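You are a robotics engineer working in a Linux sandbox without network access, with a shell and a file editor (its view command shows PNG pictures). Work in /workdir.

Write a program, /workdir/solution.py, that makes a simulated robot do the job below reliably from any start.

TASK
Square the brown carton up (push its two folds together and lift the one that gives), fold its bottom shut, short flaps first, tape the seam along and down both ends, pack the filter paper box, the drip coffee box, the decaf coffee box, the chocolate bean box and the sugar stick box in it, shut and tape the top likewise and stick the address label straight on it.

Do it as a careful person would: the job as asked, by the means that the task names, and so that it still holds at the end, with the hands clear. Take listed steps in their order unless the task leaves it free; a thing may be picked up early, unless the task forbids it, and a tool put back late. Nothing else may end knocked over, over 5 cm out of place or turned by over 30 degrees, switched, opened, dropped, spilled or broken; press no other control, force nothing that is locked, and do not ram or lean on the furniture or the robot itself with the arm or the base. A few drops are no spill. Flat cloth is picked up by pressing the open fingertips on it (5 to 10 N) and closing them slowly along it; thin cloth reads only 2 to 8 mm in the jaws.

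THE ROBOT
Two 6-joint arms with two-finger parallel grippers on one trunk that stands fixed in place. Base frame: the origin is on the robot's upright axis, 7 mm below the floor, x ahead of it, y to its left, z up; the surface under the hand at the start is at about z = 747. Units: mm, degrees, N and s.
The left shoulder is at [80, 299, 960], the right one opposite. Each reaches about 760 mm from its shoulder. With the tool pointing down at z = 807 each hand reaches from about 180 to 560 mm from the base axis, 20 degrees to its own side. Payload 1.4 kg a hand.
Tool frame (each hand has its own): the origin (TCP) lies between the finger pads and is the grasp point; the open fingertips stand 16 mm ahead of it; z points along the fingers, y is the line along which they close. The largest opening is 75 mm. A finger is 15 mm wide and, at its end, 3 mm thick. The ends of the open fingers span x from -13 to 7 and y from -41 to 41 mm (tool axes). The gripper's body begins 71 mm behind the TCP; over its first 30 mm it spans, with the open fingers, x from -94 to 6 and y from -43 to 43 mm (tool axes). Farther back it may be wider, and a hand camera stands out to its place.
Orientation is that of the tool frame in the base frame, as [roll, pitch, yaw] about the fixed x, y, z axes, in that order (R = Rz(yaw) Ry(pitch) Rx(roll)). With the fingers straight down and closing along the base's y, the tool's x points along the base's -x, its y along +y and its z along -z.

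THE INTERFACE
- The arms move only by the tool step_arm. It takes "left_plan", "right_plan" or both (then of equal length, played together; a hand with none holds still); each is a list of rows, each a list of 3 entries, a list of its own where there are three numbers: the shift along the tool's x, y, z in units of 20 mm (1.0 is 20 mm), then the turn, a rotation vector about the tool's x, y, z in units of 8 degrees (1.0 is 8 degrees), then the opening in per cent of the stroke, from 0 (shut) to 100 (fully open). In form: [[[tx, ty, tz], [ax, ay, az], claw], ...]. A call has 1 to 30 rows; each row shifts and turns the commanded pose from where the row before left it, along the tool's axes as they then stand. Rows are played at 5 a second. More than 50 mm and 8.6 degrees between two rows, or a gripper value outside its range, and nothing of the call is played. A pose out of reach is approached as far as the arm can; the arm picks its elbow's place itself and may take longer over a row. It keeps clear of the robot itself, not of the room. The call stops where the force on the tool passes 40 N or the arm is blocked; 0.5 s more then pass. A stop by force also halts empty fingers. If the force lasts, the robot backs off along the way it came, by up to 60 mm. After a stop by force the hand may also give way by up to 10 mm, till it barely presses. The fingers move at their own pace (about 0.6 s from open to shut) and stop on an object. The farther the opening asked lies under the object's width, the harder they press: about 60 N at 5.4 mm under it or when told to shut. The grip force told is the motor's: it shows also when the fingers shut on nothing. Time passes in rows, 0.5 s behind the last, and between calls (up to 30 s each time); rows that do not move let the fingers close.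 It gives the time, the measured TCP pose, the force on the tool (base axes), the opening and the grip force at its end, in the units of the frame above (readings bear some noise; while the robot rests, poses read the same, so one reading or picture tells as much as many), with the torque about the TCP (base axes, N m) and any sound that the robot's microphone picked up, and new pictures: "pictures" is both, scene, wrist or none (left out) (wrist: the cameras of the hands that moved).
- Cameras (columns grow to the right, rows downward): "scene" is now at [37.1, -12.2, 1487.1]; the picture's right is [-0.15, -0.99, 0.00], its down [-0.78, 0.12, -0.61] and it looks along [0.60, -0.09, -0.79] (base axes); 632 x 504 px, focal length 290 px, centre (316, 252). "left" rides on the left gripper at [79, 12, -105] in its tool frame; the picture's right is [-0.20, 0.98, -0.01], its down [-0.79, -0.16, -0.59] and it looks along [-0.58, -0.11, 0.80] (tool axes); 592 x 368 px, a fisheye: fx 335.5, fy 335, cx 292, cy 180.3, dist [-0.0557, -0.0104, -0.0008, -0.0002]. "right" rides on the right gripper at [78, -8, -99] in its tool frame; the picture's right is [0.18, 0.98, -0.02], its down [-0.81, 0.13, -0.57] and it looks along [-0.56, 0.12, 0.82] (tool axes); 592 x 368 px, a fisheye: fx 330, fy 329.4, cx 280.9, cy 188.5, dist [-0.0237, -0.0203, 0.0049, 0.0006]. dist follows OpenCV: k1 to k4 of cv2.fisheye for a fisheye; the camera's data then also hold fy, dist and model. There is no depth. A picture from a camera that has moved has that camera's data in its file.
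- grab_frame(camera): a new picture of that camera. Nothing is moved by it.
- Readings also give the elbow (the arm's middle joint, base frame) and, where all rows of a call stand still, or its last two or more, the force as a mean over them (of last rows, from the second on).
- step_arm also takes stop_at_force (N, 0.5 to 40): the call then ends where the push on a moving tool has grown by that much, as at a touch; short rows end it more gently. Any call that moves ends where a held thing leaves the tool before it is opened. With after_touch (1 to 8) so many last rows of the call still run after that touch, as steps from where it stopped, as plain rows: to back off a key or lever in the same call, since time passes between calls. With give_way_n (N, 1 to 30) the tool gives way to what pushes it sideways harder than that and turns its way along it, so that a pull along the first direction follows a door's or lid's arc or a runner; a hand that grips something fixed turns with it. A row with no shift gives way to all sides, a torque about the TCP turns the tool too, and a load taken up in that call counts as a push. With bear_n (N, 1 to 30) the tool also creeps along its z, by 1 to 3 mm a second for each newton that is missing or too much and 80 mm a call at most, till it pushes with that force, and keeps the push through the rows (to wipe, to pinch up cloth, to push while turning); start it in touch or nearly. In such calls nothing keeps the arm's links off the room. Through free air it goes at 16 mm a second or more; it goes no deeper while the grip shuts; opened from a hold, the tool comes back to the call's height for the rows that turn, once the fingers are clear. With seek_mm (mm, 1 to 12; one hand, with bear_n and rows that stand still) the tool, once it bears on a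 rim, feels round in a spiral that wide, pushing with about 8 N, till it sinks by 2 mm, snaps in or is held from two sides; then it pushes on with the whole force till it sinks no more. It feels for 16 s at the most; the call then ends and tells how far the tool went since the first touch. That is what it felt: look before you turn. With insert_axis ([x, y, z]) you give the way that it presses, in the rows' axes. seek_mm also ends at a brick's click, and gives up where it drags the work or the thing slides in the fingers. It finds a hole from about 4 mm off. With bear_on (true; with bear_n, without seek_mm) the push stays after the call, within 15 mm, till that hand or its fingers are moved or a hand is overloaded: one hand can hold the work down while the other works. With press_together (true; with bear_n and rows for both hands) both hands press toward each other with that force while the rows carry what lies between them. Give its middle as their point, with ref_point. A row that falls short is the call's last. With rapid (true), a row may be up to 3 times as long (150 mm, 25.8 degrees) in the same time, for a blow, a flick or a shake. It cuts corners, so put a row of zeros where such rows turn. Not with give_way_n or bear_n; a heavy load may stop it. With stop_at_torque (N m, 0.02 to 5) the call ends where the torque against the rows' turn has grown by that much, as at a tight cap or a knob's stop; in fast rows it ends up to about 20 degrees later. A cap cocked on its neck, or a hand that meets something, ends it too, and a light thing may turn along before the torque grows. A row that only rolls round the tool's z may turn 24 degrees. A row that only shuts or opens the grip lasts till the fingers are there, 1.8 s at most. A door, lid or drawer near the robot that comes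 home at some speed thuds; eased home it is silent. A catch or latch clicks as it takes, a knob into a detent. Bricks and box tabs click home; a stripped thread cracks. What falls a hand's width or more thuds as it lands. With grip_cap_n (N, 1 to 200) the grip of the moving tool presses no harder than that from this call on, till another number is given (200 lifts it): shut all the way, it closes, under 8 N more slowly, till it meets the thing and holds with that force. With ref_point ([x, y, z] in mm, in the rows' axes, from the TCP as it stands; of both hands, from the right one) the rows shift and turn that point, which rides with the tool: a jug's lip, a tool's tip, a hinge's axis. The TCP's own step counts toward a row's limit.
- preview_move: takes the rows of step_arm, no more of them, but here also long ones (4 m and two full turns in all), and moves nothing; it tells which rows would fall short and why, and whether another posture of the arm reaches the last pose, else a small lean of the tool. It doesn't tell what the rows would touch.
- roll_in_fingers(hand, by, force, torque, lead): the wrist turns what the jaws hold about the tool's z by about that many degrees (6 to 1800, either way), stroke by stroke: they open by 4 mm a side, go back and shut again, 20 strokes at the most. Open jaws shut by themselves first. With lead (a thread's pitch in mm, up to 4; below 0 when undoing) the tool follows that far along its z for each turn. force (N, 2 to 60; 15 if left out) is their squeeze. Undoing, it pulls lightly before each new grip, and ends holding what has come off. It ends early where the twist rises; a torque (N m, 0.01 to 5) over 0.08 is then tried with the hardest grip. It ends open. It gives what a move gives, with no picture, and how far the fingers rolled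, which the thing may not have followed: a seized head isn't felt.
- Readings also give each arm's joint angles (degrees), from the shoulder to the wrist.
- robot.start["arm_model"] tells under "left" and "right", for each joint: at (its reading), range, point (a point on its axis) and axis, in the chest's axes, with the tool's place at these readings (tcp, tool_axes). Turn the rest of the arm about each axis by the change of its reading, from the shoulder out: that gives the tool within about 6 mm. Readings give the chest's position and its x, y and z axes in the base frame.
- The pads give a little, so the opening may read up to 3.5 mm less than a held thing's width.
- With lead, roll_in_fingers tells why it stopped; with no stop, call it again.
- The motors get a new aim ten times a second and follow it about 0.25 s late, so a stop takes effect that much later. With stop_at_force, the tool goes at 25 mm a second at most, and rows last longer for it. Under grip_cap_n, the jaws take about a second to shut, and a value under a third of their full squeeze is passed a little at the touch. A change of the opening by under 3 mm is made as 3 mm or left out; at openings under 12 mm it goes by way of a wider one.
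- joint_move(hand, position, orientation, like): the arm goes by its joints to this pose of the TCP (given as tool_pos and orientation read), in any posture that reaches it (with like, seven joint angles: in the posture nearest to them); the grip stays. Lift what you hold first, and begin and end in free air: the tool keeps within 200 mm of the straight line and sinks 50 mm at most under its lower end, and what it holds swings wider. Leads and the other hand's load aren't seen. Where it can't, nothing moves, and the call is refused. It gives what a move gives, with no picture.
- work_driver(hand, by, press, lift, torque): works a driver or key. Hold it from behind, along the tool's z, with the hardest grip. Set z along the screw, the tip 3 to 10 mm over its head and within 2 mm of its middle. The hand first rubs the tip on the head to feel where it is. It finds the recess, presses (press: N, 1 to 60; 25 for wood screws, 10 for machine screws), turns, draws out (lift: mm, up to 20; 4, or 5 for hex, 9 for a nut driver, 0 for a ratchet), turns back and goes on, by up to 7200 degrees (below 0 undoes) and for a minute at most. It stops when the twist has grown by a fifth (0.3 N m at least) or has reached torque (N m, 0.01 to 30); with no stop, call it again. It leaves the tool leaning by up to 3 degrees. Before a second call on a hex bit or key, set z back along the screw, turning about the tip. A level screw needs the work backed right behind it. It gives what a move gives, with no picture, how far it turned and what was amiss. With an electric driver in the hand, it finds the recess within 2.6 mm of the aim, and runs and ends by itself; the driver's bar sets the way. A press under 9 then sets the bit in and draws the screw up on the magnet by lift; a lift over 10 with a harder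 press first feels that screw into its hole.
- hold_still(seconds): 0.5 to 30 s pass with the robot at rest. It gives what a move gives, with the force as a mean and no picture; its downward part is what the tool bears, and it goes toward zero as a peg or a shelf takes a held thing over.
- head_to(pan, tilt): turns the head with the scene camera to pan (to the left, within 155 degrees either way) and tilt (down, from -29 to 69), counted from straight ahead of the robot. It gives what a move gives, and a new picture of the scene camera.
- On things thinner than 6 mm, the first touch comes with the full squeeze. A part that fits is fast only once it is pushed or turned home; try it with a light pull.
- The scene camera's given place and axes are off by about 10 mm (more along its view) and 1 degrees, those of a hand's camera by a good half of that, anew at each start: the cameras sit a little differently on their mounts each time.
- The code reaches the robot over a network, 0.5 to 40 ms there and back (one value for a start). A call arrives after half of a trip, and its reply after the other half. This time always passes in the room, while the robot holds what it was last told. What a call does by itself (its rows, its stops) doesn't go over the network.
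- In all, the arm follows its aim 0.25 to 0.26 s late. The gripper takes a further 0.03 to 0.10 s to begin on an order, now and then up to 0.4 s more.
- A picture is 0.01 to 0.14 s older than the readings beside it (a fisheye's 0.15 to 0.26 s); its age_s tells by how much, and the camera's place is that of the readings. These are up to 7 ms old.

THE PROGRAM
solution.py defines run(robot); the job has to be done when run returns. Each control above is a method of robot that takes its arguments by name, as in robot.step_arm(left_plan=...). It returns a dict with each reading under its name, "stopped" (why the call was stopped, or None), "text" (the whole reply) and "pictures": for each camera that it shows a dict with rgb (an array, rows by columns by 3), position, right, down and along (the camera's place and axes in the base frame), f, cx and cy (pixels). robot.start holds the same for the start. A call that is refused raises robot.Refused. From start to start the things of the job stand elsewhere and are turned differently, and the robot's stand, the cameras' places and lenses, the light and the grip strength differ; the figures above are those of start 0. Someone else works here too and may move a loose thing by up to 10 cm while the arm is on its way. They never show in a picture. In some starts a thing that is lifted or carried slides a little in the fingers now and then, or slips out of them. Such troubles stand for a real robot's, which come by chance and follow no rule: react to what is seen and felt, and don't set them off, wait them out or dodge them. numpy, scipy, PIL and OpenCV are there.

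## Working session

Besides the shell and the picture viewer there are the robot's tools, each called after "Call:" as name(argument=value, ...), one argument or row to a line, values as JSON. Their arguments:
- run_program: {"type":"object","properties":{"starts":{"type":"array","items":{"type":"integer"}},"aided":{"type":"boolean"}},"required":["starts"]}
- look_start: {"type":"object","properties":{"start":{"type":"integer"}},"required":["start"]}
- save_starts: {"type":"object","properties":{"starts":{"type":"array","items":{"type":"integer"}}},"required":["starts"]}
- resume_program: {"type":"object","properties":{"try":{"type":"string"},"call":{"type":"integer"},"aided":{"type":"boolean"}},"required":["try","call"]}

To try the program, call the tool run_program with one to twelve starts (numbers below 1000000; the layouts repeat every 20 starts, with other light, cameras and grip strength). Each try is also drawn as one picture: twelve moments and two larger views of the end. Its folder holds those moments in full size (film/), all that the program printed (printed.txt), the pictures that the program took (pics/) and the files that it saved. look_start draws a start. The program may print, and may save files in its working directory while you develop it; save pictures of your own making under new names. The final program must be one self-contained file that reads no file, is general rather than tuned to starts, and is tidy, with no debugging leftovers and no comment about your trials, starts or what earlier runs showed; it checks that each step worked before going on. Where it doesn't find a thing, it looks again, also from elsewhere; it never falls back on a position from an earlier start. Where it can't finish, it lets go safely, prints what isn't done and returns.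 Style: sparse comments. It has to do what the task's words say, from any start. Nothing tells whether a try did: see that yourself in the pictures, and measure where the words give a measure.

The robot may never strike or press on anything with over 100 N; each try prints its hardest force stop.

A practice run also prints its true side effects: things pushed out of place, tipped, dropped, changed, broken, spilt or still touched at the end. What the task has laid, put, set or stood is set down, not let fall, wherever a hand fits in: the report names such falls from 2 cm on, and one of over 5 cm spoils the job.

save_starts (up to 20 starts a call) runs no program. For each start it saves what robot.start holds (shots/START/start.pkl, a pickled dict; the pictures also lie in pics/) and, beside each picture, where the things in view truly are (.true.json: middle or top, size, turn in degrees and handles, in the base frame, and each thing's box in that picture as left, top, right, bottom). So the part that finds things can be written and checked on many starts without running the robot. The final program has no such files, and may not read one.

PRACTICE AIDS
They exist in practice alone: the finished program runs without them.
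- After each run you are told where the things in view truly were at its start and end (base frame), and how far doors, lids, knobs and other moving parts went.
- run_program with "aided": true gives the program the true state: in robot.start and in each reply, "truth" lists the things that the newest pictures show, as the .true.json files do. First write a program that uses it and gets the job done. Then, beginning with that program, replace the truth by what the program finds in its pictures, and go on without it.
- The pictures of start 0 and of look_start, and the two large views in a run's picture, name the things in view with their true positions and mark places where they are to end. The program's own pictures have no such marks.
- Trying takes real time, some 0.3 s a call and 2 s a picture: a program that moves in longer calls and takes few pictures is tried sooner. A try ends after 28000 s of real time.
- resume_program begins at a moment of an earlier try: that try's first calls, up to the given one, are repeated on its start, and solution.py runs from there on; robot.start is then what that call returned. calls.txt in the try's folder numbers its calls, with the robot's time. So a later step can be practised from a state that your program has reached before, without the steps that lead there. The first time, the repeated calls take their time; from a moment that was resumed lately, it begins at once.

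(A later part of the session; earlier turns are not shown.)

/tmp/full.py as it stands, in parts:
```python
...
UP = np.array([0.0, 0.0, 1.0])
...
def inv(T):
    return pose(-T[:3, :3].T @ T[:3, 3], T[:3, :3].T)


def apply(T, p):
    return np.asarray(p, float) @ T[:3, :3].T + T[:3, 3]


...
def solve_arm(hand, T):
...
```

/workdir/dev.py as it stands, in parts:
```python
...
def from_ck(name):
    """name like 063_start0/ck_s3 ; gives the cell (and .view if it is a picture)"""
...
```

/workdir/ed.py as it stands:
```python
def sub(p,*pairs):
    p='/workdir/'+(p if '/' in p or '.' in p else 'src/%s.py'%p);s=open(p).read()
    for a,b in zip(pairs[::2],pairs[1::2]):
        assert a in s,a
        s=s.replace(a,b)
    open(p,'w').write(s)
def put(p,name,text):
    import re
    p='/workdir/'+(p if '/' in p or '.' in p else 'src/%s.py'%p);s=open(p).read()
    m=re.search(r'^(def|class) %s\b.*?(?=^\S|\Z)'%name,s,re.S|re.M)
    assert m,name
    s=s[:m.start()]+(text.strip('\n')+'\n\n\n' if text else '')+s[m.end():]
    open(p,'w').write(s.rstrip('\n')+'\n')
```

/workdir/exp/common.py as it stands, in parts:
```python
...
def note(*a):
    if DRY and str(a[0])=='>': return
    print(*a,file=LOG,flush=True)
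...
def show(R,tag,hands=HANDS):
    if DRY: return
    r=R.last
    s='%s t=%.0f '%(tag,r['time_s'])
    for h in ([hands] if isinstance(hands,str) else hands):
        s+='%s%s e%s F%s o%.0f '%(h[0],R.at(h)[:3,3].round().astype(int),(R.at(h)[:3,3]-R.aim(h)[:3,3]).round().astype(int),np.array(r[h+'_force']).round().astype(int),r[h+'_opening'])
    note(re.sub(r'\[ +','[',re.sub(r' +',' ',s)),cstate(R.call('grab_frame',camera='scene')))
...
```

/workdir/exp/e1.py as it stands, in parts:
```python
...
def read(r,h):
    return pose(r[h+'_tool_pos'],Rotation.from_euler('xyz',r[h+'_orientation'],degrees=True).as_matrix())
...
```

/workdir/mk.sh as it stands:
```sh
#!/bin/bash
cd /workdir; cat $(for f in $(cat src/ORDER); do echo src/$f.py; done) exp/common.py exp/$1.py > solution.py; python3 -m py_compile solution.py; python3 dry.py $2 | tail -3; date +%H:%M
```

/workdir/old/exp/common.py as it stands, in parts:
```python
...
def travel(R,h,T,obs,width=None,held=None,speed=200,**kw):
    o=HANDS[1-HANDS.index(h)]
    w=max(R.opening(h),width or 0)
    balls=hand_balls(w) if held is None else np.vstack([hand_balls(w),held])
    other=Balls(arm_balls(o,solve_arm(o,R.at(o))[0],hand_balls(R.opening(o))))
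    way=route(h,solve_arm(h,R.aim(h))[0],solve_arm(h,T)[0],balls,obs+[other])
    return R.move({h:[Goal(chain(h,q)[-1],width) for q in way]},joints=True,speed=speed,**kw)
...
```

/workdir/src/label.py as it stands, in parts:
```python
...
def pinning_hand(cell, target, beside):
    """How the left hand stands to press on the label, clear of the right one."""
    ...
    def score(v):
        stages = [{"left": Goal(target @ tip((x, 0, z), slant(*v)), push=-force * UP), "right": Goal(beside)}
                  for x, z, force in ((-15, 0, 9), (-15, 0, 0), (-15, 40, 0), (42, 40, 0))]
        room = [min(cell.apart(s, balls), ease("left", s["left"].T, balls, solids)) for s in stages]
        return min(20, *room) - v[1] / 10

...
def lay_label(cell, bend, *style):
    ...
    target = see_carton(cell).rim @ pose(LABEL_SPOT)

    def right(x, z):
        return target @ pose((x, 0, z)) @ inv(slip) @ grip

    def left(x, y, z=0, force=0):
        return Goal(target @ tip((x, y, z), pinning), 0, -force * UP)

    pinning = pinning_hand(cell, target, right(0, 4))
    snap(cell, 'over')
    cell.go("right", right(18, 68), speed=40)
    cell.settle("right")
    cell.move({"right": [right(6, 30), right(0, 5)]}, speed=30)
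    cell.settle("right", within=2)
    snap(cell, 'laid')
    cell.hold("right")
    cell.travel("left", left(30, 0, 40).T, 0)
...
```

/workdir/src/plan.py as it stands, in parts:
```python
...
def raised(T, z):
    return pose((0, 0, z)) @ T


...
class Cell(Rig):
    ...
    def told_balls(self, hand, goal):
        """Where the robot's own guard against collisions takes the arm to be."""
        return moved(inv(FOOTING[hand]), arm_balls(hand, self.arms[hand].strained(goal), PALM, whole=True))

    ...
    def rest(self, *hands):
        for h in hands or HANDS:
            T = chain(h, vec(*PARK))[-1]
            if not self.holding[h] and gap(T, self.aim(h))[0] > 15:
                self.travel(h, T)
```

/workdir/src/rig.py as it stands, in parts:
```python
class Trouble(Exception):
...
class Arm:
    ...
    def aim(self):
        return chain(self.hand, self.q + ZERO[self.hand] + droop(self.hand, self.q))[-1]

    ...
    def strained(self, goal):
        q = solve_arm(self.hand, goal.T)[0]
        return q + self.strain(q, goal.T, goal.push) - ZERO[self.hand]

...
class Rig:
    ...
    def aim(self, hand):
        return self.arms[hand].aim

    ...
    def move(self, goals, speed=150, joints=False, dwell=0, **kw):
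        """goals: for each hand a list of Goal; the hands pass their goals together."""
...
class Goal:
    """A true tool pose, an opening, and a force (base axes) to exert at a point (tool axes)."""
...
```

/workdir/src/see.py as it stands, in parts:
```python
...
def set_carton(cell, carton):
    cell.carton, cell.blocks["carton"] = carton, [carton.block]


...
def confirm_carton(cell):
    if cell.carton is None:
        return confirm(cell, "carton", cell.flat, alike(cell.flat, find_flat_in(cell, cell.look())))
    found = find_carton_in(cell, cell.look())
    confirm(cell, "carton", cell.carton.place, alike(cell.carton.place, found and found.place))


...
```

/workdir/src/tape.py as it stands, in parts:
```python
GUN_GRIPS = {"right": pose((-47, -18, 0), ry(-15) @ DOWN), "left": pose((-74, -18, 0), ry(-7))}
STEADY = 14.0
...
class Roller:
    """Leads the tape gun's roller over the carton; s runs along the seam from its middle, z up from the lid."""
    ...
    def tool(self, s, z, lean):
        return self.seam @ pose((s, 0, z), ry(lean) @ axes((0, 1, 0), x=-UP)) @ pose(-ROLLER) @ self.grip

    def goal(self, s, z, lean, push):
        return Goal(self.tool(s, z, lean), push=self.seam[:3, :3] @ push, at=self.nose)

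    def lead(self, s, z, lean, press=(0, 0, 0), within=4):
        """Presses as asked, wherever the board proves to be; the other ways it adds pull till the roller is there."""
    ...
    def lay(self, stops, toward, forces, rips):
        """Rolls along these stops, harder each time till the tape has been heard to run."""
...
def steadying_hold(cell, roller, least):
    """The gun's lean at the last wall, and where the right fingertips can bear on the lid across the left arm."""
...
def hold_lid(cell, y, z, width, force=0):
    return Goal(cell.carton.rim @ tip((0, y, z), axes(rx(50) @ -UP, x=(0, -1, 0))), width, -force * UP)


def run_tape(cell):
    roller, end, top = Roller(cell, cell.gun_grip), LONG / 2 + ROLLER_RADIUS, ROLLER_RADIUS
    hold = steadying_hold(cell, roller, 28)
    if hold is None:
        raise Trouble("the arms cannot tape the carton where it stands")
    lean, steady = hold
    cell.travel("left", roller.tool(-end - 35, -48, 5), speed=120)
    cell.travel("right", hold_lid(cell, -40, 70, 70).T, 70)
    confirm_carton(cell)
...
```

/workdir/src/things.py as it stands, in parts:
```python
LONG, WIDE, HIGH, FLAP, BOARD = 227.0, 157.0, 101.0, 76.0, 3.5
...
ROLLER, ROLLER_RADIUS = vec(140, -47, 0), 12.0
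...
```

```bash
cd /workdir && cat > t1.py <<'E'
exec(open('/workdir/dev.py').read())
for ck in (5,9):
  c=from_ck('/tmp/dry_start8/ck_s%d'%ck);cell=c
  r=Roller(c,GUN_GRIPS['left'])
  for lean in (22,16):
   for f in (7.5,12):
    L=r.goal(-50,12,lean,-f*UP);out=[]
    for a in ((-40,3,40,18),(-40,3,40),(-50,12,40),(-100,30,40),(-130,45,40)):
        G=hold_lid(c,*a);A,B=c.told_balls('left',L),c.told_balls('right',G)
        D=cdist(A[:,:3],B[:,:3])-A[:,3:]-B[:,3];out.append(round(D.min()))
    print(ck,lean,f,out,[round(solve_arm('left',r.tool(s,12,lean))[1]) for s in (-98,-50)],c.arms['left'].strained(L).round())
E
python3 t1.py
```

```text
5 22 7.5 [92, 32, 37, 65, 82] [40, 45] [ 35.  -7. 133. -29. 120. -23.]
5 22 12 [79, 26, 28, 51, 74] [40, 45] [ 35.  -6. 134. -24. 121. -21.]
5 16 7.5 [117, 47, 54, 87, 107] [40, 43] [ 31. -10. 134. -26. 117. -18.]
5 16 12 [102, 40, 45, 74, 99] [40, 43] [ 31.  -9. 136. -21. 117. -17.]
9 22 7.5 [98, 37, 42, 69, 86] [28, 31] [ 35.   2. 144. -49. 121. -23.]
9 22 12 [89, 35, 37, 59, 80] [28, 31] [ 35.   3. 145. -44. 121. -21.]
9 16 7.5 [124, 52, 59, 92, 111] [27, 31] [ 31.  -2. 146. -46. 117. -18.]
9 16 12 [110, 49, 53, 82, 105] [27, 31] [ 31.  -1. 147. -41. 117. -17.]
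```

```bash
cd /workdir && cat > t2.py <<'E'
exec(open('/workdir/ed.py').read())
put('tape','run_tape','''def start_tape(cell, roller):
    """Lays the tape up the first wall and onto the lid, while the right hand holds the flaps shut."""
    end, top = LONG / 2 + ROLLER_RADIUS, ROLLER_RADIUS
    cell.travel("left", roller.tool(-end - 35, -48, 5), speed=120)
    cell.travel("right", hold_lid(cell, -40, 70, 70).T, 70)
    confirm_carton(cell)
    cell.move({"right": [hold_lid(cell, -40, *a) for a in ((40, 70), (25, 60, 8), (15, 50, 11), (3, 40, 18))]},
              speed=30, dwell=3)
    show(cell, 'held')
    cell.carton.flaps[cell.carton.turns // 2] = 90
    set_carton(cell, cell.carton)
    cell.heard.clear()
    try:
        roller.lead(-end - 8, -48, 5)
        roller.lay([(-end, z, 5) for z in (-48, -30, -14)], (1, 0, 0), (4.5, 6.5, 8), 2)
        landing = -98 + 0.6 * roller.found[0]
        roller.lead(-end - 2, -5, 8, within=10)
        roller.lead(-end - 1, top + 8, 12, within=6)
        roller.lead(landing + 10, top + 8, 16, within=14)
        roller.lay([(s, top, 16) for s in (landing, -72, -50)], -UP, (7.5, 10, 12), 2)
    except Trouble:
        z = apply(inv(roller.seam) @ cell.aim("left"), roller.nose)[2]
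        cell.move({"left": [cell.aim("left"), roller.tool(-end - 30, z + 20, 10), roller.tool(-end - 100, z + 60, 10)]}, speed=60)
        raise
    finally:
        cell.move({"right": [hold_lid(cell, y, z, 40) for y, z in ((-40, 3), (-50, 15), (-110, 45))]}, speed=50)
    cell.rest("right")


def run_tape(cell):
    roller, end, top = Roller(cell, cell.gun_grip), LONG / 2 + ROLLER_RADIUS, ROLLER_RADIUS
    hold = steadying_hold(cell, roller, 28)
    if hold is None:
        raise Trouble("the arms cannot tape the carton where it stands")
    lean, steady = hold
    start_tape(cell, roller)
    roller.lay([(s, top, angle) for s, angle in ((-45, 20), (-15, 26), (20, 32))], -UP, (7.5, 10, 12), 2)
    roller.lay([(s, top, 36) for s in (30, 65, 92)], -UP, (7.5, 10, 12), 2)
    roller.lead(92, top + 8, 40, within=10)
    roller.lead(100, top + 8, lean, within=8)
    cell.travel("right", raised(steady, 20), 0, speed=120)
    cell.move({"right": [steady, Goal(steady, push=-STEADY * UP)]}, speed=30, dwell=2)
    roller.lead(end + 7, top + 4, lean, within=6)
    roller.lead(end + 7, -12, lean, within=5)
    roller.lay([(end, z, lean) for z in (-14, -32, -50)], (-1, 0, 0), (4.5, 6.5, 8), 2)
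    note(len(cell.heard)); show(cell, 'wall')
    roller.lead(end + 6, -45, lean, within=8)
    cell.move({"right": [steady, raised(steady, 20)]}, speed=50)
    cell.rest("right")
    cell.move({"left": [roller.tool(end + 30, -40, 45), roller.tool(end + 60, -35, 10), roller.tool(end + 110, 0, 10)]},
              speed=60)
''')
sub('label','''"right": Goal(beside)}
                  for x, z, force in''','''"right": Goal(T)}
                  for T in beside for x, z, force in''','pinning_hand(cell, target, right(0, 4))','pinning_hand(cell, target, (right(0, 4), right(-35, 12)))')
E
python3 t2.py;  ./mk.sh full 12; ./lg d 12  | cut -c1-200 | tail -50; sed -n 1,30p exp/common.py; sed -n 60,200p exp/common.py
```

```text
STEP 11 END call 339
STEP 11 END call 339
dry ok
05:54
STEP 1 make room call 2 t 5 05:53 cpu 1
shift chocolate left 18 [2 -5 -1 5 -1 0 540 430 -75]
shift drip left 15 [-25 20 -1 3 -1 0 449 376 17]
shift decaf left 15 [21 23 0 -9 -1 1 247 404 87]
shift sugar left 11 [3 10 0 11 -1 -1 448 477 -65]
left []
left []
STEP 2 square the carton call 44 t 110 05:53 cpu 14
left []
square 14 [-51 0 10 1 -35 15 38 0]
STEP 3 turn its bottom up call 57 t 151 05:53 cpu 17
STEP 4 fold the bottom call 68 t 183 05:53 cpu 20
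 tight 32 shut_flaps:2285 fold_flaps:1643 together:1351
STEP 5 tape the bottom call 87 t 261 05:53 cpu 24
 gun hover [0 0]
steady 48 100 [8.6 -13.3 -33.2 35.8 35.8 -1.7]
84
STEP 6 turn it top up call 153 t 419 05:54 cpu 25
left []
STEP 7 pack the boxes call 174 t 485 05:54 cpu 31
pack filter 6 [33.4 -10.1] 5
pack drip 9 [15.2 41.1] 9
shove 3 [27.7 6.7 0]
stop 25 [56.1 58.9 105.8]
pack decaf 8 [11.7 38.9] 8
pack chocolate 9 [6 -17.9] 9
pack sugar 11 [11.5 40.4] 11
STEP 8 fold the top call 228 t 661 05:54 cpu 51
sole 20 [0 0]
STEP 9 tape the top call 252 t 751 05:54 cpu 57
 gun hover [0 0]
steady 31 80 [4.4 -46.2 -32.9 102.5 28.8 162.2]
 tight 25 persist:2329 tape_seam:2292 run_tape:1835
 tight 26 tape_seam:2292 run_tape:1836 lead:1733
 tight 32 tape_seam:2292 run_tape:1837 lead:1733
84
STEP 10 stick the label on call 318 t 909 05:54 cpu 59
label plan 6 [23.6 25.9 47.2 0.1]
pin 20 [-27.6 3.7 -53]
STEP 11 END call 339

import os, sys, json, pickle, re, traceback
np.set_printoptions(precision=1,suppress=True,linewidth=200)
START=int(re.search(r'start(\d+)',os.getcwd()).group(1)) if 'start' in os.getcwd() else -1
DRY='DRY' in os.environ
LOG=open('log.txt','w')
def note(*a):
    if DRY and str(a[0])=='>': return
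    print(*a,file=LOG,flush=True)
KNOWN={}
def truth(r):
    T={t['name']:t for t in r.get('truth',[])}
    KNOWN.update(T)
    return T
def cstate(r):
    T=truth(r);s=''
    if 'brown carton' in T: c=T['brown carton'];s+='C%s y%g t%g '%(np.array(c['centre']).astype(int),c['yaw'],c['tilt'])
    for n,t in sorted(T.items()):
        if 'now' in t and abs(t['now'])>2.5 and 'carton' in n and not n.endswith('t wall'): s+=''.join(w[0] for w in n.split()[2:])+'=%.0f '%t['now']
    return s
def show(R,tag,hands=HANDS):
    if DRY: return
    r=R.last
    s='%s t=%.0f '%(tag,r['time_s'])
    for h in ([hands] if isinstance(hands,str) else hands):
        s+='%s%s e%s F%s o%.0f '%(h[0],R.at(h)[:3,3].round().astype(int),(R.at(h)[:3,3]-R.aim(h)[:3,3]).round().astype(int),np.array(r[h+'_force']).round().astype(int),r[h+'_opening'])
    note(re.sub(r'\[ +','[',re.sub(r' +',' ',s)),cstate(R.call('grab_frame',camera='scene')))
_call=Rig.call
NCALL=[0]
def call(self,name,**kw):
    pickle.dump(dict(cal=(ZERO,FOOTING),cell=flat_(R),known=KNOWN,n=NCALL[0],start=START,extra=flat_(extra)),open('ck_%s.pkl'%name,'wb'))
def resumed(robot,path):
    d=pickle.load(open(path,'rb'));R=back_(d['cell']);R.robot=robot;R.last=robot.start
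    KNOWN.update(d['known']);NCALL[0]=d['n'];ZERO.update(d['cal'][0]);FOOTING.update(d['cal'][1])
    if DRY:
        for h in HANDS:
            T=inv(FOOTING[h])@R.arms[h].sent;robot.put(h,T[:3,3],Rotation.from_matrix(T[:3,:3]));robot.r[h+'_opening']=R.arms[h].width
        R.last=dict(robot.r)
    return R,back_(d['extra'])
def tpose(n):
    t=KNOWN[n];return pose(t['centre'],rz(t['yaw']))
def bstate(R,name,F,h='left'):
    if DRY: return
    seen=name in truth(R.call('grab_frame',camera=h));t=KNOWN[name];D=inv(F)@tpose(name);note('   ',name[:5],D[:3,3].round(),round(wrap(heading(D),180)),'tilt',t['tilt'],'' if seen else 'UNSEEN')
def snap(R,tag):
    if DRY: return
    R.look('right');R.look();t=KNOWN['address label'];note(tag,NCALL[0],(R.at('right')[:3,3]-R.aim('right')[:3,3]).round(),np.round(R.last['right_force']),round(R.opening('right'),1),{k:v for k,v in t.items() if k not in('name','box','size')})
def cached_ready(R):
    d=pickle.load(open('/workdir/cal/%d.pkl'%(START%20),'rb'));R.head=d['head']
    for h in HANDS: ZERO[h],R.arms[h].mount,FOOTING[h]=d[h];R.arms[h].sent=FOOTING[h]@R.arms[h].sent
    for h in HANDS: R.go(h, chain(h, vec(*PARK))[-1], STROKE, joints=True, speed=200)
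    R.__dict__.update(back_(pickle.load(open('/workdir/cal/%d_seen.pkl'%(START%20),'rb'))))
if DRY:
    Rig.at=lambda s,h:s.aim(h)
    Rig.joints=lambda s,h:s.arms[h].q
    Rig.opening=lambda s,h:s.arms[h].width or (getattr(s,'dry_width',22) if s.holding[h] in BOXES or sys._getframe(1).f_code.co_name=='take_box' else 22 if s.holding[h] or sys._getframe(1).f_code.co_name=='grip_gun' else 3)
    if 'KEEP' not in os.environ:
        Rig.look=lambda *a,**k:None
        find_gun_in=lambda c,v,*a:c.gun_home
        find_label_in=lambda c,v,*a:c.label
        find_flat_in=lambda c,v:c.flat
        find_carton_in=lambda c,v,*a:c.carton
        find_box_in=lambda c,v,n:c.blocks[n][0]
        confirm_box=lambda *a:None
        label_offset=lambda *a:np.eye(4)
        see_held_gun=lambda R,h:R.at(h)@inv(R.gun_grip)
else:
    _look=Rig.look
    def look(R,*a,**k):
        v=_look(R,*a,**k)
        if R.white: checkpoint(R,'v%d'%NCALL[0],view=v,png=cv2.imencode('.png',v.rgb)[1])
        return v
    Rig.look=look
    _see_carton=see_carton
    def see_carton(R):
        P0=R.carton.place;c=_see_carton(R);D=inv(P0)@c.place;s=''
        if 'brown carton' in KNOWN:
            t=KNOWN['brown carton'];yaw=wrap(t['yaw']+90,180)
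            p=np.array(t['centre'])-rz(yaw)@ry(90*c.turns+90)@vec(77,3,0);s='err %s %d tilt %g'%((c.place[:2,3]-p[:2]).round(),round(heading(c.place)-yaw),t['tilt'])
        note('carton@%d'%NCALL[0],c.turns,c.place[:2,3].round(),round(heading(c.place)),'off',D[:2,3].round(),round(heading(D)),'shear',round(c.shear),c.flaps[c.turns//2].round(),s)
        return c
def run_steps(R,first=0,last=99,cached=False):
    for i,(name,step) in enumerate(STEPS):
        if first<=i<=last:
            note('STEP',i,name,'call',NCALL[0],'t',round(R.last['time_s']),time.strftime('%H:%M'),'cpu',round(time.process_time()));checkpoint(R,'s%d'%i)
            if not persist(R,cached_ready if i==0 and (cached or DRY) else step,1 if DRY else TRIES): note('GAVE UP');break
    else: note('STEP',min(last+1,len(STEPS)),'END call',NCALL[0]);checkpoint(R,'s%d'%min(last+1,len(STEPS)))
TRIES=4
def vnote(*a):
    if 'KEEP' in os.environ: note(*a)
```

```bash
cd /workdir && cp -r src old/src_068
```

```text
(no output)
```

Call:
run_program(
  starts=[1,2,8,12],
  aided=true,
)

```text
start 1: the program ran to its end; ended at 1240 s after 624 calls; force stops 0; side effects: none; picture: runs/068_start1/film.png
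truly, at the start (base frame, mm): brown carton middle [354.0, 103.0, 742.0], turned -84.0 degrees; filter paper box middle [308.0, 304.0, 754.0], turned 111.0 degrees; brown carton inside top [310.0, 98.0, 818.0], turned -84.0 degrees; drip coffee box middle [225.0, 457.0, 760.0], turned -135.0 degrees; decaf coffee box middle [415.0, 260.0, 760.0], turned 167.0 degrees; chocolate bean box middle [363.0, 435.0, 757.0], turned 42.0 degrees; sugar stick box middle [210.0, 302.0, 755.0], turned -25.0 degrees; address label middle [371.0, -383.0, 815.0], turned -84.0 degrees; brown carton back bottom flap middle [281.0, -55.0, 751.0], turned to 0.0 degrees (shut 90.0, open 0.0); brown carton front bottom flap middle [266.0, 94.0, 742.0], turned to 0.0 degrees (shut 90.0, open 0.0); brown carton left bottom flap middle [266.0, 129.0, 748.0], turned to 0.0 degrees (shut 90.0, open 0.0); brown carton back wall middle [369.0, -46.0, 751.0], turned to 178.0 degrees (shut 90.0, open 0.0); brown carton left wall middle [351.0, 138.0, 748.0], turned to 2.0 degrees (shut 90.0, open 0.0); brown carton back top flap middle [458.0, -38.0, 751.0], turned to 0.0 degrees (shut 90.0, open 0.0); brown carton front top flap middle [443.0, 112.0, 742.0], turned to 0.0 degrees (shut 90.0, open 0.0); brown carton left top flap middle [435.0, 146.0, 748.0], turned to 0.0 degrees (shut 90.0, open 0.0)
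truly, at the end (base frame, mm): address label middle [371.0, -383.0, 815.0], turned -84.0 degrees; label feeder middle [404.0, -380.0, 777.0], turned -84.0 degrees; roast sample tin middle [402.0, -721.0, 771.0], turned -84.0 degrees; brown carton front bottom flap middle [366.0, 112.0, 955.0], turned to 1.1 degrees (shut 90.0, open 0.0); red tape gun middle [433.0, -227.0, 769.0], turned 6.0 degrees; roast sample tin middle [409.0, -795.0, 771.0], turned -84.0 degrees; riser knob middle [491.0, -708.0, 749.0], turned -84.0 degrees
truly, parts that move: brown carton back bottom flap turns from 90 (shut) to 0 (open) degrees: 0 at the start, -1.5 to 91.1 on the way, 53.6 at the end; brown carton front bottom flap turns from 90 (shut) to 0 (open) degrees: 0 at the start, -2.6 to 7.8 on the way, 1.1 at the end; brown carton left bottom flap turns from 90 (shut) to 0 (open) degrees: 0 at the start, 0 to 168.8 on the way, 102.6 at the end; brown carton back wall turns from 90 (shut) to 0 (open) degrees: 178 at the start, 45 to 178 on the way, 92.6 at the end; brown carton left wall turns from 90 (shut) to 0 (open) degrees: 2 at the start, 2 to 135 on the way, 87.4 at the end; brown carton back top flap turns from 90 (shut) to 0 (open) degrees: 0 at the start, 0 to 4.5 on the way, 1.1 at the end; brown carton front top flap turns from 90 (shut) to 0 (open) degrees: 0 at the start, -0.8 to 1.3 on the way, 0.4 at the end; brown carton left top flap turns from 90 (shut) to 0 (open) degrees: 0 at the start, 0 to 0 on the way, -0 at the end
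Trouble: the carton is not where it was.
Trouble: the carton is not where it was.
Trouble: the tape gun's roller has lost its way on the carton.
Trouble: the tape gun's roller has lost its way on the carton.
Trouble: the tape gun's roller has lost its way on the carton.
Trouble: the tape gun's roller has lost its way on the carton.

start 2: the program ran to its end; ended at 541 s after 251 calls; force stops 0; side effects: none; picture: runs/068_start2/film.png
truly, at the start (base frame, mm): brown carton middle [474.0, 69.0, 732.0], turned -86.0 degrees; filter paper box middle [576.0, 374.0, 744.0], turned -96.0 degrees; brown carton inside top [429.0, 66.0, 809.0], turned -86.0 degrees; drip coffee box middle [398.0, 393.0, 750.0], turned 10.0 degrees; decaf coffee box middle [638.0, 207.0, 750.0], turned 67.0 degrees; chocolate bean box middle [309.0, 209.0, 747.0], turned 112.0 degrees; sugar stick box middle [455.0, 257.0, 745.0], turned 112.0 degrees; address label middle [472.0, -417.0, 805.0], turned -86.0 degrees; brown carton back bottom flap middle [394.0, -86.0, 741.0], turned to 0.0 degrees (shut 90.0, open 0.0); brown carton left bottom flap middle [387.0, 98.0, 739.0], turned to 0.0 degrees (shut 90.0, open 0.0); brown carton front bottom flap middle [385.0, 63.0, 732.0], turned to 0.0 degrees (shut 90.0, open 0.0); brown carton left wall middle [471.0, 104.0, 739.0], turned to 2.0 degrees (shut 90.0, open 0.0); brown carton back wall middle [483.0, -81.0, 741.0], turned to 178.0 degrees (shut 90.0, open 0.0); brown carton left top flap middle [556.0, 109.0, 739.0], turned to 0.0 degrees (shut 90.0, open 0.0); brown carton front top flap middle [562.0, 74.0, 732.0], turned to 0.0 degrees (shut 90.0, open 0.0); brown carton back top flap middle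 [571.0, -76.0, 741.0], turned to 0.0 degrees (shut 90.0, open 0.0)
truly, at the end (base frame, mm): filter paper box middle [583.0, 413.0, 744.0], turned -106.0 degrees; brown carton inside top [367.0, 184.0, 809.0], turned -88.0 degrees; drip coffee box middle [398.0, 393.0, 750.0], turned 10.0 degrees; decaf coffee box middle [589.0, 526.0, 750.0], turned -9.0 degrees; chocolate bean box middle [338.0, 482.0, 747.0], turned -77.0 degrees; sugar stick box middle [489.0, 482.0, 745.0], turned 130.0 degrees; address label middle [472.0, -417.0, 805.0], turned -86.0 degrees; label feeder middle [504.0, -415.0, 768.0], turned -86.0 degrees; slate coaster middle [390.0, 739.0, 734.0], turned -12.0 degrees; roast sample tin middle [489.0, -756.0, 761.0], turned -86.0 degrees
truly, parts that move: brown carton back bottom flap turns from 90 (shut) to 0 (open) degrees: 0 at the start, -0.4 to 0 on the way, -0.4 at the end; brown carton left bottom flap turns from 90 (shut) to 0 (open) degrees: 0 at the start, -1.3 to 0 on the way, -1.3 at the end; brown carton front bottom flap turns from 90 (shut) to 0 (open) degrees: 0 at the start, 0 to 0.7 on the way, 0.7 at the end; brown carton left wall turns from 90 (shut) to 0 (open) degrees: 2 at the start, 2 to 2.2 on the way, 2 at the end; brown carton back wall turns from 90 (shut) to 0 (open) degrees: 178 at the start, 177.8 to 178 on the way, 178 at the end; brown carton left top flap turns from 90 (shut) to 0 (open) degrees: 0 at the start, -0.3 to 0 on the way, -0.3 at the end; brown carton front top flap turns from 90 (shut) to 0 (open) degrees: 0 at the start, 0 to 0.4 on the way, 0.4 at the end; brown carton back top flap turns from 90 (shut) to 0 (open) degrees: 0 at the start, -0.4 to 0 on the way, -0.4 at the end
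Trouble: the carton is not where it was.
Trouble: the carton is not where it was.
Trouble: the carton is not where it was.
Trouble: the carton is not where it was.
Trouble: the carton is not where it was.
Trouble: the carton is not where it was.

start 8: the program ran to its end; ended at 474 s after 207 calls; force stops 0; side effects: none; picture: runs/068_start8/film.png
truly, at the start (base frame, mm): filter paper box middle [658.0, 33.0, 748.0], turned 79.0 degrees; brown carton inside top [457.0, 193.0, 813.0], turned -115.0 degrees; drip coffee box middle [444.0, 505.0, 754.0], turned -165.0 degrees; decaf coffee box middle [719.0, 417.0, 754.0], turned -49.0 degrees; chocolate bean box middle [692.0, 243.0, 751.0], turned 107.0 degrees; sugar stick box middle [383.0, 409.0, 749.0], turned 69.0 degrees; address label middle [369.0, -383.0, 810.0], turned -115.0 degrees; label feeder middle [399.0, -397.0, 772.0], turned -115.0 degrees; red tape gun middle [465.0, -218.0, 763.0], turned -16.0 degrees; slate coaster middle [482.0, 817.0, 738.0], turned -3.0 degrees; roast sample tin middle [423.0, -702.0, 765.0], turned -92.0 degrees; riser knob middle [513.0, -701.0, 743.0], turned -92.0 degrees; size sign middle [593.0, 793.0, 769.0], turned -115.0 degrees; brown carton right top flap middle [497.0, -29.0, 739.0], turned to -0.0 degrees (shut 90.0, open 0.0)
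truly, at the end (base frame, mm): filter paper box middle [660.0, -21.0, 748.0], turned 100.0 degrees; brown carton inside top [392.0, 57.0, 906.0], turned 49.0 degrees; address label middle [369.0, -383.0, 810.0], turned -115.0 degrees; label feeder middle [399.0, -397.0, 772.0], turned -115.0 degrees; roast sample tin middle [423.0, -702.0, 765.0], turned -92.0 degrees; brown carton back bottom flap middle [446.0, 158.0, 950.0], turned to 0.5 degrees (shut 90.0, open 0.0); roast sample tin middle [421.0, -777.0, 765.0], turned -92.0 degrees; brown carton back wall middle [446.0, 158.0, 861.0], turned to 138.4 degrees (shut 90.0, open 0.0); red tape gun middle [465.0, -218.0, 763.0], turned -16.0 degrees
truly, parts that move: brown carton right top flap turns from 90 (shut) to 0 (open) degrees: -0 at the start, -0 to -0 on the way, -0 at the end; brown carton left bottom flap turns from 90 (shut) to 0 (open) degrees: 0 at the start, 0 to 1.6 on the way, 1.6 at the end; brown carton front bottom flap turns from 90 (shut) to 0 (open) degrees: 0 at the start, -0.7 to 0.2 on the way, -0 at the end; brown carton left wall turns from 90 (shut) to 0 (open) degrees: 2 at the start, 2 to 135 on the way, 41.4 at the end; brown carton back bottom flap turns from 90 (shut) to 0 (open) degrees: 0 at the start, -1.1 to 0.5 on the way, 0.5 at the end; brown carton right bottom flap turns from 90 (shut) to 0 (open) degrees: -0 at the start, -0 to 1.2 on the way, 0.7 at the end; brown carton back wall turns from 90 (shut) to 0 (open) degrees: 178 at the start, 45 to 178 on the way, 138.4 at the end; brown carton left top flap turns from 90 (shut) to 0 (open) degrees: 0 at the start, 0 to 0 on the way, -0 at the end
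Trouble: the left hand cannot get at the carton's flap.
Trouble: the left hand cannot get at the carton's end.
Trouble: the left hand cannot get at the carton's end.
Trouble: the left hand cannot get at the carton's end.

start 12: the program ran to its end; ended at 512 s after 236 calls; force stops 0; side effects: none; picture: runs/068_start12/film.png
truly, at the start (base frame, mm): brown carton middle [280.0, 79.0, 743.0], turned -79.0 degrees; filter paper box middle [360.0, 432.0, 756.0], turned 28.0 degrees; brown carton inside top [236.0, 70.0, 820.0], turned -79.0 degrees; drip coffee box middle [377.0, 313.0, 762.0], turned -94.0 degrees; decaf coffee box middle [479.0, 166.0, 762.0], turned 111.0 degrees; chocolate bean box middle [286.0, 245.0, 759.0], turned -6.0 degrees; sugar stick box middle [581.0, 259.0, 757.0], turned -60.0 degrees; address label middle [305.0, -480.0, 817.0], turned -111.0 degrees; brown carton back wall middle [310.0, -68.0, 753.0], turned to 178.0 degrees (shut 90.0, open 0.0); brown carton back bottom flap middle [223.0, -86.0, 753.0], turned to 0.0 degrees (shut 90.0, open 0.0); brown carton back top flap middle [397.0, -51.0, 753.0], turned to 0.0 degrees (shut 90.0, open 0.0); brown carton front bottom flap middle [193.0, 61.0, 743.0], turned to 0.0 degrees (shut 90.0, open 0.0); brown carton left top flap middle [356.0, 130.0, 750.0], turned to 0.0 degrees (shut 90.0, open 0.0); brown carton left wall middle [273.0, 113.0, 750.0], turned to 2.0 degrees (shut 90.0, open 0.0); brown carton left bottom flap middle [190.0, 96.0, 750.0], turned to 0.0 degrees (shut 90.0, open 0.0); brown carton front top flap middle [367.0, 96.0, 743.0], turned to 0.0 degrees (shut 90.0, open 0.0)
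truly, at the end (base frame, mm): address label middle [305.0, -480.0, 817.0], turned -111.0 degrees; label feeder middle [336.0, -492.0, 779.0], turned -111.0 degrees; red tape gun middle [381.0, -294.0, 771.0], turned -15.0 degrees; roast sample tin middle [292.0, -781.0, 773.0], turned -94.0 degrees; roast sample tin middle [287.0, -856.0, 773.0], turned -94.0 degrees; brown carton back bottom flap middle [502.0, 148.0, 957.0], turned to 0.8 degrees (shut 90.0, open 0.0)
truly, parts that move: brown carton back wall turns from 90 (shut) to 0 (open) degrees: 178 at the start, 45 to 178 on the way, 141.1 at the end; brown carton back bottom flap turns from 90 (shut) to 0 (open) degrees: 0 at the start, -1 to 0.8 on the way, 0.8 at the end; brown carton back top flap turns from 90 (shut) to 0 (open) degrees: 0 at the start, -0.5 to 1.4 on the way, 1.3 at the end; brown carton front bottom flap turns from 90 (shut) to 0 (open) degrees: 0 at the start, -0.9 to 1.2 on the way, -0.2 at the end; brown carton left top flap turns from 90 (shut) to 0 (open) degrees: 0 at the start, 0 to 0 on the way, -0 at the end; brown carton left wall turns from 90 (shut) to 0 (open) degrees: 2 at the start, 2 to 101.3 on the way, 38.9 at the end; brown carton left bottom flap turns from 90 (shut) to 0 (open) degrees: 0 at the start, 0 to 2.1 on the way, 1.5 at the end; brown carton front top flap turns from 90 (shut) to 0 (open) degrees: 0 at the start, -3.7 to 0.6 on the way, -0.1 at the end
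Trouble: an arm fell short of its goal.
Trouble: the carton is not where it was.
Trouble: the left hand cannot get at the carton's end.
Trouble: the left hand cannot get at the carton's end.
```

```bash
cd /workdir; for s in 1 2 8 12; do echo "== $s"; ./lg 068 $s 1 6 | cut -c1-190 | head -60; done
```

```text
== 1
STEP 1 make room call 55 t 72 05:56 cpu 10
shift sugar left 8 [26 -25 -1 10 1 1 566 434 -64]
 hover 0.0 0.48
 sugar [1 -1 -2] 1 tilt 7 
 sugar [-5 -1 0] 2
shift filter left 21 [18 6 1 11 -1 0 440 530 -50]
 hover 0.02 0.89
 filte [0 -3 -3] 1 tilt 1 
 filte [-5 -3 0] 1
shift decaf left 15 [-23 36 0 -7 -1 0 633 530 14]
 hover 0.01 0.61
 decaf [-2 2 -2] 1 tilt 4 
 decaf [4 4 0] 2
left []
dragged t=190 l[397 181 766] e[-4 -3 -2] F[-2 -2 8] o40 r[427 -35 768] e[-5 -3 0] F[-3 -3 7] o40 bw=178 
left []
STEP 2 square the carton call 117 t 199 05:58 cpu 34
left []
square 14 [-53 0 10 0 -35 15 43 0]
open t=225 l[374 258 756] e[-2 -4 2] F[-2 24 -1] o0 r[426 -103 781] e[0 9 -2] F[4 -24 2] o0 bw=169 
90 t=230 l[380 206 756] e[-3 -3 -1] F[0 2 -1] o0 r[409 -5 903] e[0 11 0] F[-1 -4 2] o0 C[402 88 744] y-82 t1 bw=82 
over t=242 r[390 92 851] e[-2 3 -5] F[-1 -3 3] o0 bw=45 
STEP 3 turn its bottom up call 142 t 254 05:59 cpu 43
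carton@143 0 [401 101] 7 off [0 12] -1 shear 2 [0 0] err [3 -4] 0
moved t=280 l[465 263 925] e[4 -1 3] F[0 5 1] o0 r[454 6 923] e[0 -1 0] F[0 -5 0] o0 C[379 144 905] y-92 t107 bw=96 
carton@159 1 [432 131] 6 off [-30 -5] 8 shear 6 [2 4] err [3 -9] 0
STEP 4 fold the bottom call 161 t 296 06:00 cpu 48
carton@162 1 [432 131] 5 off [0 0] 0 shear 6 [3 4] err [3 -9] -1
moved t=317 l[462 263 907] e[1 -1 -1] F[-2 4 1] o0 r[452 6 905] e[1 -1 -1] F[-1 -6 1] o0 C[385 145 866] y-91 t90 bw=97 
carton@178 1 [465 131] -1 off [4 -3] 1 shear 6 [2 1] err [3 -9] 0
short t=357 l[460 230 872] e[-5 -1 -4] F[-1 -5 1] o0 r[457 34 877] e[-3 2 1] F[-1 4 0] o0 C[395 139 866] y-93 t90 bw=93 fbf=-3 lbf=168 rbf=165 
carton@191 1 [475 129] -4 off [9 -3] -2 shear 0 [90 -3] err [3 -5] -2
TROUBLE the carton is not where it was shut_flaps:2285 fold_flaps:1632 confirm_carton:1264 confirm:1248
carton@200 1 [456 111] -1 off [-18 -18] 2 shear 0 [90 -2] err [4 -6] -2
moved t=422 l[462 263 906] e[1 -1 -1] F[0 4 0] o0 r[451 6 905] e[-1 -1 -1] F[-1 -6 1] o0 C[383 141 866] y-90 t90 bw=93 lbf=100 rbf=99 
carton@214 1 [464 133] -1 off [2 -2] 1 shear 0 [90 -1] err [4 -5] -1
short t=458 l[457 234 871] e[-5 1 -5] F[-2 -6 3] o0 r[454 36 877] e[-5 2 1] F[-2 4 1] o0 C[386 139 866] y-90 t90 bw=92 lbf=168 rbf=167 
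carton@227 1 [466 131] -1 off [2 -2] 1 shear 0 [90 -1] err [2 -5] -1
TROUBLE the carton is not where it was shut_flaps:2285 fold_flaps:1632 confirm_carton:1264 confirm:1248
carton@236 1 [451 124] 1 off [-14 -8] 2 shear 0 [90 0] err [2 -4] -1
moved t=526 l[461 262 906] e[0 -1 -1] F[0 3 0] o0 r[451 8 907] e[0 1 1] F[-1 -6 1] o0 C[385 141 866] y-90 t90 bw=93 lbf=102 rbf=101 
carton@252 1 [465 133] -1 off [3 -2] 1 shear 0 [90 -1] err [3 -5] -1
short t=565 l[459 234 872] e[-5 1 -4] F[-3 -4 1] o0 r[455 35 877] e[-5 2 1] F[-2 3 2] o0 C[387 139 866] y-90 t90 bw=92 lbf=169 rbf=167 
carton@265 1 [467 130] -1 off [1 -3] 0 shear 0 [90 0] err [2 -6] -1
half t=603 l[550 131 966] e[10 -5 0] F[5 0 1] o0 r[397 113 944] e[-19 2 -22] F[-7 -2 1] o60 bbf=25 bw=93 fbf=8 lbf=103 rbf=102 
near t=606 l[555 131 968] e[14 -5 2] F[5 0 0] o0 r[404 116 917] e[-29 6 -10] F[-9 -4 13] o60 bbf=30 bw=93 lbf=103 rbf=102 
long t=615 l[494 134 931] e[6 -3 1] F[-2 -1 5] o0 r[397 93 853] e[-37 -18 -74] F[-2 0 2] o60 C[417 107 866] y-87 t90 bbf=91 btf=4 bw=88 fbf=3 lbf=103 
STEP 5 tape the bottom call 284 t 631 06:04 cpu 79
carton@285 1 [519 114] -1 off [52 -15] 0 shear 0 [90 55] err [3 -3] -1
steady 13 65 [1.7 -40.8 -75.4 30.9 33.3 35.6]
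moved t=650 l[462 263 904] e[1 0 -3] F[0 3 0] o0 r[455 6 910] e[3 -1 3] F[2 -5 -1] o0 C[385 140 866] y-90 t90 bbf=52 lbf=103 rbf=102 
carton@299 1 [463 133] -1 off [1 -2] 1 shear 0 [90 55] err [2 -4] -1
 gun hover [-2 0]
 held [2.5 -1.9 0 0.5 -1.1 -1.5] 0.89
 held [2.2 -3.1 3.1 -2.9 0.3 -1.7] 0.94
steady 48 100 [8.3 -18.2 -14.7 53.4 36.6 6.9]
held t=716 l[463 303 1085] e[0 -4 -3] F[-1 1 -4] o22 r[470 79 924] e[8 -1 -7] F[0 0 16] o40 C[380 142 866] y-91 t90 bbf=91 bw=93 lbf=103 rbf=102 
TROUBLE the tape gun's roller has lost its way on the carton tape_seam:2292 run_tape:1829 start_tape:1808 lay:1751
 held [-3.9 0.2 -0.6 -2.6 0.6 0.3] 0.9
 held [6.6 -1 -6.5 1.2 -0.7 -2] 0.88
== 2
STEP 1 make room call 55 t 72 05:56 cpu 10
shift chocolate left 20 [-23 28 -1 -3 -1 0 340 480 100]
 hover 0.0 0.78
 choco [0 -1 -3] 3
 choco [2 2 -2] 3
shift sugar left 26 [-1 6 0 2 -1 0 490 480 -50]
 hover 0.02 0.8
 sugar [-1 0 -1] 0
 sugar [-2 1 -2] 0
shift decaf left 15 [-5 34 0 -12 -1 6 587 519 -11]
 hover 0.01 0.82
 decaf [-1 4 -9] 0 tilt 2 
 decaf [1 7 -2] 2
shift filter left 18 [8 -20 1 -8 -1 -2 585 412 -105]
 hover 0.0 0.78
 filte [1 2 -6] -1
 filte [-1 -2 -2] -1
left []
dragged t=219 l[395 144 757] e[-11 0 -2] F[3 -2 8] o39 r[433 -70 759] e[-3 2 -1] F[3 -1 6] o40 bw=178 
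left []
STEP 2 square the carton call 134 t 228 05:59 cpu 40
left []
square 14 [-51 0 10 0 -35 15 36 0]
open t=253 l[383 221 750] e[-1 -6 4] F[-3 24 0] o0 r[442 -141 772] e[1 6 -3] F[4 -25 1] o0 bw=178 
90 t=259 l[384 221 747] e[-8 44 -2] F[-9 24 23] o0 r[426 -98 920] e[3 -50 24] F[0 -14 6] o0 bw=178 
 !call 153 heard: thud
over t=271 r[393 62 830] e[-12 4 -19] F[-1 -3 0] o0 bw=178 
STEP 3 turn its bottom up call 159 t 282 05:59 cpu 49
carton@160 0 [385 125] 3 off [-18 71] -6 shear -90 [0 0] err [-89 59] -1
TROUBLE the carton is not where it was turn_bottom_up:2268 roll_carton:1421 move_carton:1399 confirm_carton:1264
carton@168 0 [388 67] 2 off [0 -58] -1 shear -90 [0 0] err [-87 1] -2
TROUBLE the carton is not where it was turn_bottom_up:2268 roll_carton:1421 move_carton:1399 confirm_carton:1264
carton@176 1 [318 70] 3 off [-69 6] 2 shear 2 [-6 18] err [-233 -1] -1
STEP 4 fold the bottom call 176 t 334 06:00 cpu 62
carton@177 1 [352 68] 3 off [34 -4] 0 shear 25 [4 37] err [-199 -3] -1
moved t=358 l[454 247 905] e[-7 -16 6] F[0 0 0] o0 r[440 20 904] e[-12 13 4] F[-1 0 1] o0 bw=178 
carton@191 0 [319 119] 2 off [-142 -21] 4 shear 37 [4 37] err [-155 53] -2
TROUBLE the carton is not where it was shut_flaps:2284 to_bench:1433 move_carton:1399 confirm_carton:1264
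carton@199 0 [356 109] -12 off [37 -11] -14 shear 49 [4 37] err [-118 43] -16
TROUBLE the carton is not where it was shut_flaps:2284 to_bench:1433 move_carton:1399 confirm_carton:1264
carton@207 1 [353 77] -2 off [3 -33] 10 shear 30 [30 56] err [-198 5] -6
moved t=443 l[453 247 905] e[-8 -17 6] F[-1 -3 1] o0 r[439 20 905] e[-13 13 5] F[0 -1 0] o0 bw=178 
carton@221 0 [319 121] 2 off [-143 -19] 4 shear 37 [30 56] err [-155 55] -2
TROUBLE the carton is not where it was shut_flaps:2284 to_bench:1433 move_carton:1399 confirm_carton:1264
carton@229 0 [355 75] 15 off [34 -47] 13 shear -41 [30 56] err [-120 9] 11
moved t=502 l[459 248 871] e[-4 -15 6] F[-1 -2 1] o0 r[441 19 866] e[-10 12 3] F[-2 -1 1] o0 bw=178 
carton@243 0 [352 77] -1 off [-108 -61] 1 shear 76 [30 56] err [-122 11] -5
TROUBLE the carton is not where it was shut_flaps:2284 to_bench:1433 move_carton:1399 confirm_carton:1264
GAVE UP
== 8
STEP 1 make room call 55 t 71 05:56 cpu 8
left [('filte', np.True_), ('choco', np.True_), ('decaf', np.False_)]
dragged t=103 l[397 189 761] e[-2 -5 -1] F[3 0 6] o40 r[438 -29 762] e[8 -7 0] F[0 0 5] o40 bw=178 
left [('filte', np.True_), ('choco', np.True_), ('decaf', np.False_)]
dragged t=130 l[408 191 761] e[8 -2 -1] F[-1 0 5] o40 r[424 -25 761] e[-6 -3 -1] F[4 0 9] o40 bw=178 
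fetch filter -106 -41 [1 -20 81.9 -11.1 28.2 86.2] [647 -25] 114
 hover 0.0 0.99
 filte [-2 -13 0] -14
fetch filter -68 -64 [3 -20 25.1 1.5 33 89.3] [665 -42] -69
fetch chocolate -68 -5 [2 -17 31.5 21 40 110.3] [673 239] -56
 hover 0.03 0.95
 choco [-5 -5 0] 0
shift chocolate left 22 [-5 41 -1 8 1 0 590 430 -100]
 hover 0.0 0.74
 choco [-2 0 1] -1 tilt 5 
 choco [-3 0 0] -2
fetch filter -68 -64 [3 -20 26 4.6 30.9 91] [665 -43] -69
fetch decaf -72 -54 [3 -20 44.7 22.2 30.7 122.7] [742 389] -30
 hover 0.0 0.77
 decaf [13 1 0] -3
fetch filter -68 -64 [3 -20 26 -0.6 30.2 85.6] [665 -43] -69
fetch decaf -64 -66 [4 -3.5 5.6 -6.6 57.1 -73.5] [757 384] -30
left [('filte', np.True_), ('decaf', np.False_)]
STEP 2 square the carton call 122 t 253 05:59 cpu 70
fetch filter -69 -65 [3 -20 26.1 0.7 30.4 84] [665 -43] -70
fetch decaf -63 -65 [4 15.9 5 -5 54.8 -81.1] [756 385] -30
left [('filte', np.True_), ('decaf', np.False_)]
square 14 [-67 0 10 0 -35 15 47 0]
open t=282 l[396 269 752] e[-2 -6 3] F[-2 26 0] o0 r[431 -94 775] e[1 7 -2] F[2 -26 3] o0 bw=169 
90 t=287 l[402 206 751] e[-3 -3 -1] F[0 4 -1] o0 r[419 -7 896] e[1 12 -1] F[0 -4 3] o0 C[418 85 739] y-87 t1 bw=81 
over t=299 r[402 93 845] e[-4 5 -4] F[0 -1 3] o0 bw=45 
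STEP 3 turn its bottom up call 147 t 311 06:00 cpu 85
carton@148 0 [413 102] 2 off [-4 14] -3 shear 2 [0 0] err [-1 -4] 0
moved t=335 l[464 256 919] e[3 -7 3] F[0 2 0] o0 r[445 13 915] e[-7 6 -2] F[-1 -3 0] o0 C[388 176 858] y-87 t77 bw=120 
carton@162 1 [451 136] 5 off [-11 1] 7 shear 24 [5 9] err [0 -35] 0
STEP 4 fold the bottom call 164 t 352 06:01 cpu 92
carton@165 1 [451 136] 5 off [0 0] 0 shear 24 [5 9] err [0 -35] 0
moved t=374 l[462 263 901] e[1 -1 -1] F[0 5 0] o0 r[451 6 901] e[-1 -1 1] F[1 -5 -1] o0 C[384 161 861] y-92 t90 bw=107 
carton@180 1 [462 134] -2 off [0 -1] 0 shear 15 [6 8] err [2 -22] 0
short t=414 l[472 238 915] e[10 5 45] F[-6 6 21] o0 r[473 29 910] e[17 -6 40] F[-3 -1 11] o0 C[393 169 861] y-37 t90 bw=173 
carton@200 1 [471 86] -14 off [10 -48] -12 shear 0 [90 16] err [-43 131] 31 tilt 84
TROUBLE the left hand cannot get at the carton's flap shut_flaps:2285 fold_flaps:1626 long_strokes:1579 flap_stroke:1558
carton@204 1 [476 78] -41 off [6 -6] -27 shear 0 [90 32] err [-31 125] 0
TROUBLE the left hand cannot get at the carton's end shut_flaps:2284 to_bench:1433 move_carton:1392 fist_plan:1384
carton@205 1 [473 77] -41 off [-1 -2] -1 shear 0 [90 32] err [-33 124] 0
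TROUBLE the left hand cannot get at the carton's end shut_flaps:2284 to_bench:1433 move_carton:1392 fist_plan:1384
carton@206 1 [475 78] -42 off [1 1] -1 shear 0 [90 32] err [-31 124] -1
TROUBLE the left hand cannot get at the carton's end shut_flaps:2284 to_bench:1433 move_carton:1392 fist_plan:1384
GAVE UP
== 12
STEP 1 make room call 55 t 71 05:56 cpu 10
shift chocolate left 18 [2 -5 -1 5 -1 0 540 430 -75]
 hover 0.0 0.97
 choco [4 0 -1] 0 tilt 2 
 choco [1 1 0] 0
shift drip left 14 [-22 23 0 2 -1 0 446 380 22]
 hover 0.01 0.8
 drip [1 -1 -3] -3 tilt 1 
 drip [5 -1 0] -2
shift decaf left 14 [21 45 0 -6 -1 2 249 445 87]
 hover 0.0 0.8
 decaf [-2 -1 -3] 0 tilt 2 
 decaf [3 -1 0] 1
shift sugar left 10 [26 12 0 12 -1 -1 446 479 -68]
 hover 0.01 0.94
 sugar [0 -1 -8] -1 tilt 11 
 sugar [-1 3 0] 0
left []
dragged t=224 l[443 148 768] e[-5 -2 -2] F[-3 0 8] o40 r[433 -75 771] e[-4 -3 0] F[-4 -2 8] o40 C[407 108 743] y-83 t0 bw=178 
left []
STEP 2 square the carton call 132 t 233 05:59 cpu 46
left []
square 14 [-27 0 13 -1 -35 15 42 0]
open t=261 l[384 216 760] e[0 -6 3] F[-3 23 0] o0 r[435 -145 783] e[-4 6 -3] F[1 -26 4] o0 C[406 104 744] y-83 t0 bw=168 
90 t=267 l[385 193 760] e[-3 -3 0] F[0 0 -1] o0 r[417 -17 904] e[0 12 -2] F[1 -4 2] o0 C[408 74 746] y-81 t1 bw=81 
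over t=279 r[398 82 855] e[-1 5 -4] F[0 -1 4] o0 C[405 97 743] y-81 t0 bw=45 
STEP 3 turn its bottom up call 156 t 290 06:00 cpu 57
carton@157 0 [406 92] 9 off [-1 15] 1 shear 2 [0 0] err [1 -2] 0
moved t=320 l[464 262 926] e[3 -2 1] F[-1 4 0] o0 r[448 8 921] e[-4 1 -4] F[-1 -4 0] o0 C[376 148 902] y-94 t104 bw=96 
carton@173 1 [436 139] -1 off [-26 3] 1 shear 5 [7 9] err [5 -5] -1
STEP 4 fold the bottom call 175 t 335 06:01 cpu 64
carton@176 1 [434 138] -1 off [-2 0] -1 shear 5 [7 8] err [3 -6] -1
moved t=356 l[462 261 909] e[1 -3 -2] F[-1 5 0] o0 r[447 9 909] e[-4 2 0] F[-2 -5 1] o0 C[385 158 868] y-91 t90 bw=107 
carton@190 1 [463 133] -1 off [1 -2] 1 shear 15 [6 9] err [0 -21] 0
short t=393 l[469 240 913] e[7 7 34] F[-2 3 21] o0 r[473 26 920] e[16 -8 41] F[-3 -2 11] o0 C[391 168 868] y-38 t90 bw=175 
carton@210 1 [416 117] -7 off [-46 -17] -6 shear 0 [90 -13] err [12 -108] -81
 tight -9 shut_flaps:2285 fold_flaps:1627 travel:830
 !call 212 right hand out of reach, : row 8 (row 8: the arm would meet the other arm; short by 22.0 mm and 2.0 degrees)
TROUBLE an arm fell short of its goal shut_flaps:2285 fold_flaps:1627 travel:830 move:380
 tight 26 free_hands:2313 rest:836 travel:830
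carton@224 1 [485 40] -8 off [78 -67] -1 shear 0 [90 20] err [-32 103] 43
TROUBLE the carton is not where it was shut_flaps:2284 to_bench:1433 move_carton:1399 confirm_carton:1264
carton@234 1 [513 57] -49 off [25 21] -40 shear 0 [90 35] err [-4 120] 2
TROUBLE the left hand cannot get at the carton's end shut_flaps:2284 to_bench:1433 move_carton:1392 fist_plan:1384
carton@235 1 [510 62] -54 off [-6 1] -5 shear 0 [90 35] err [-7 125] -3
TROUBLE the left hand cannot get at the carton's end shut_flaps:2284 to_bench:1433 move_carton:1392 fist_plan:1384
GAVE UP
```

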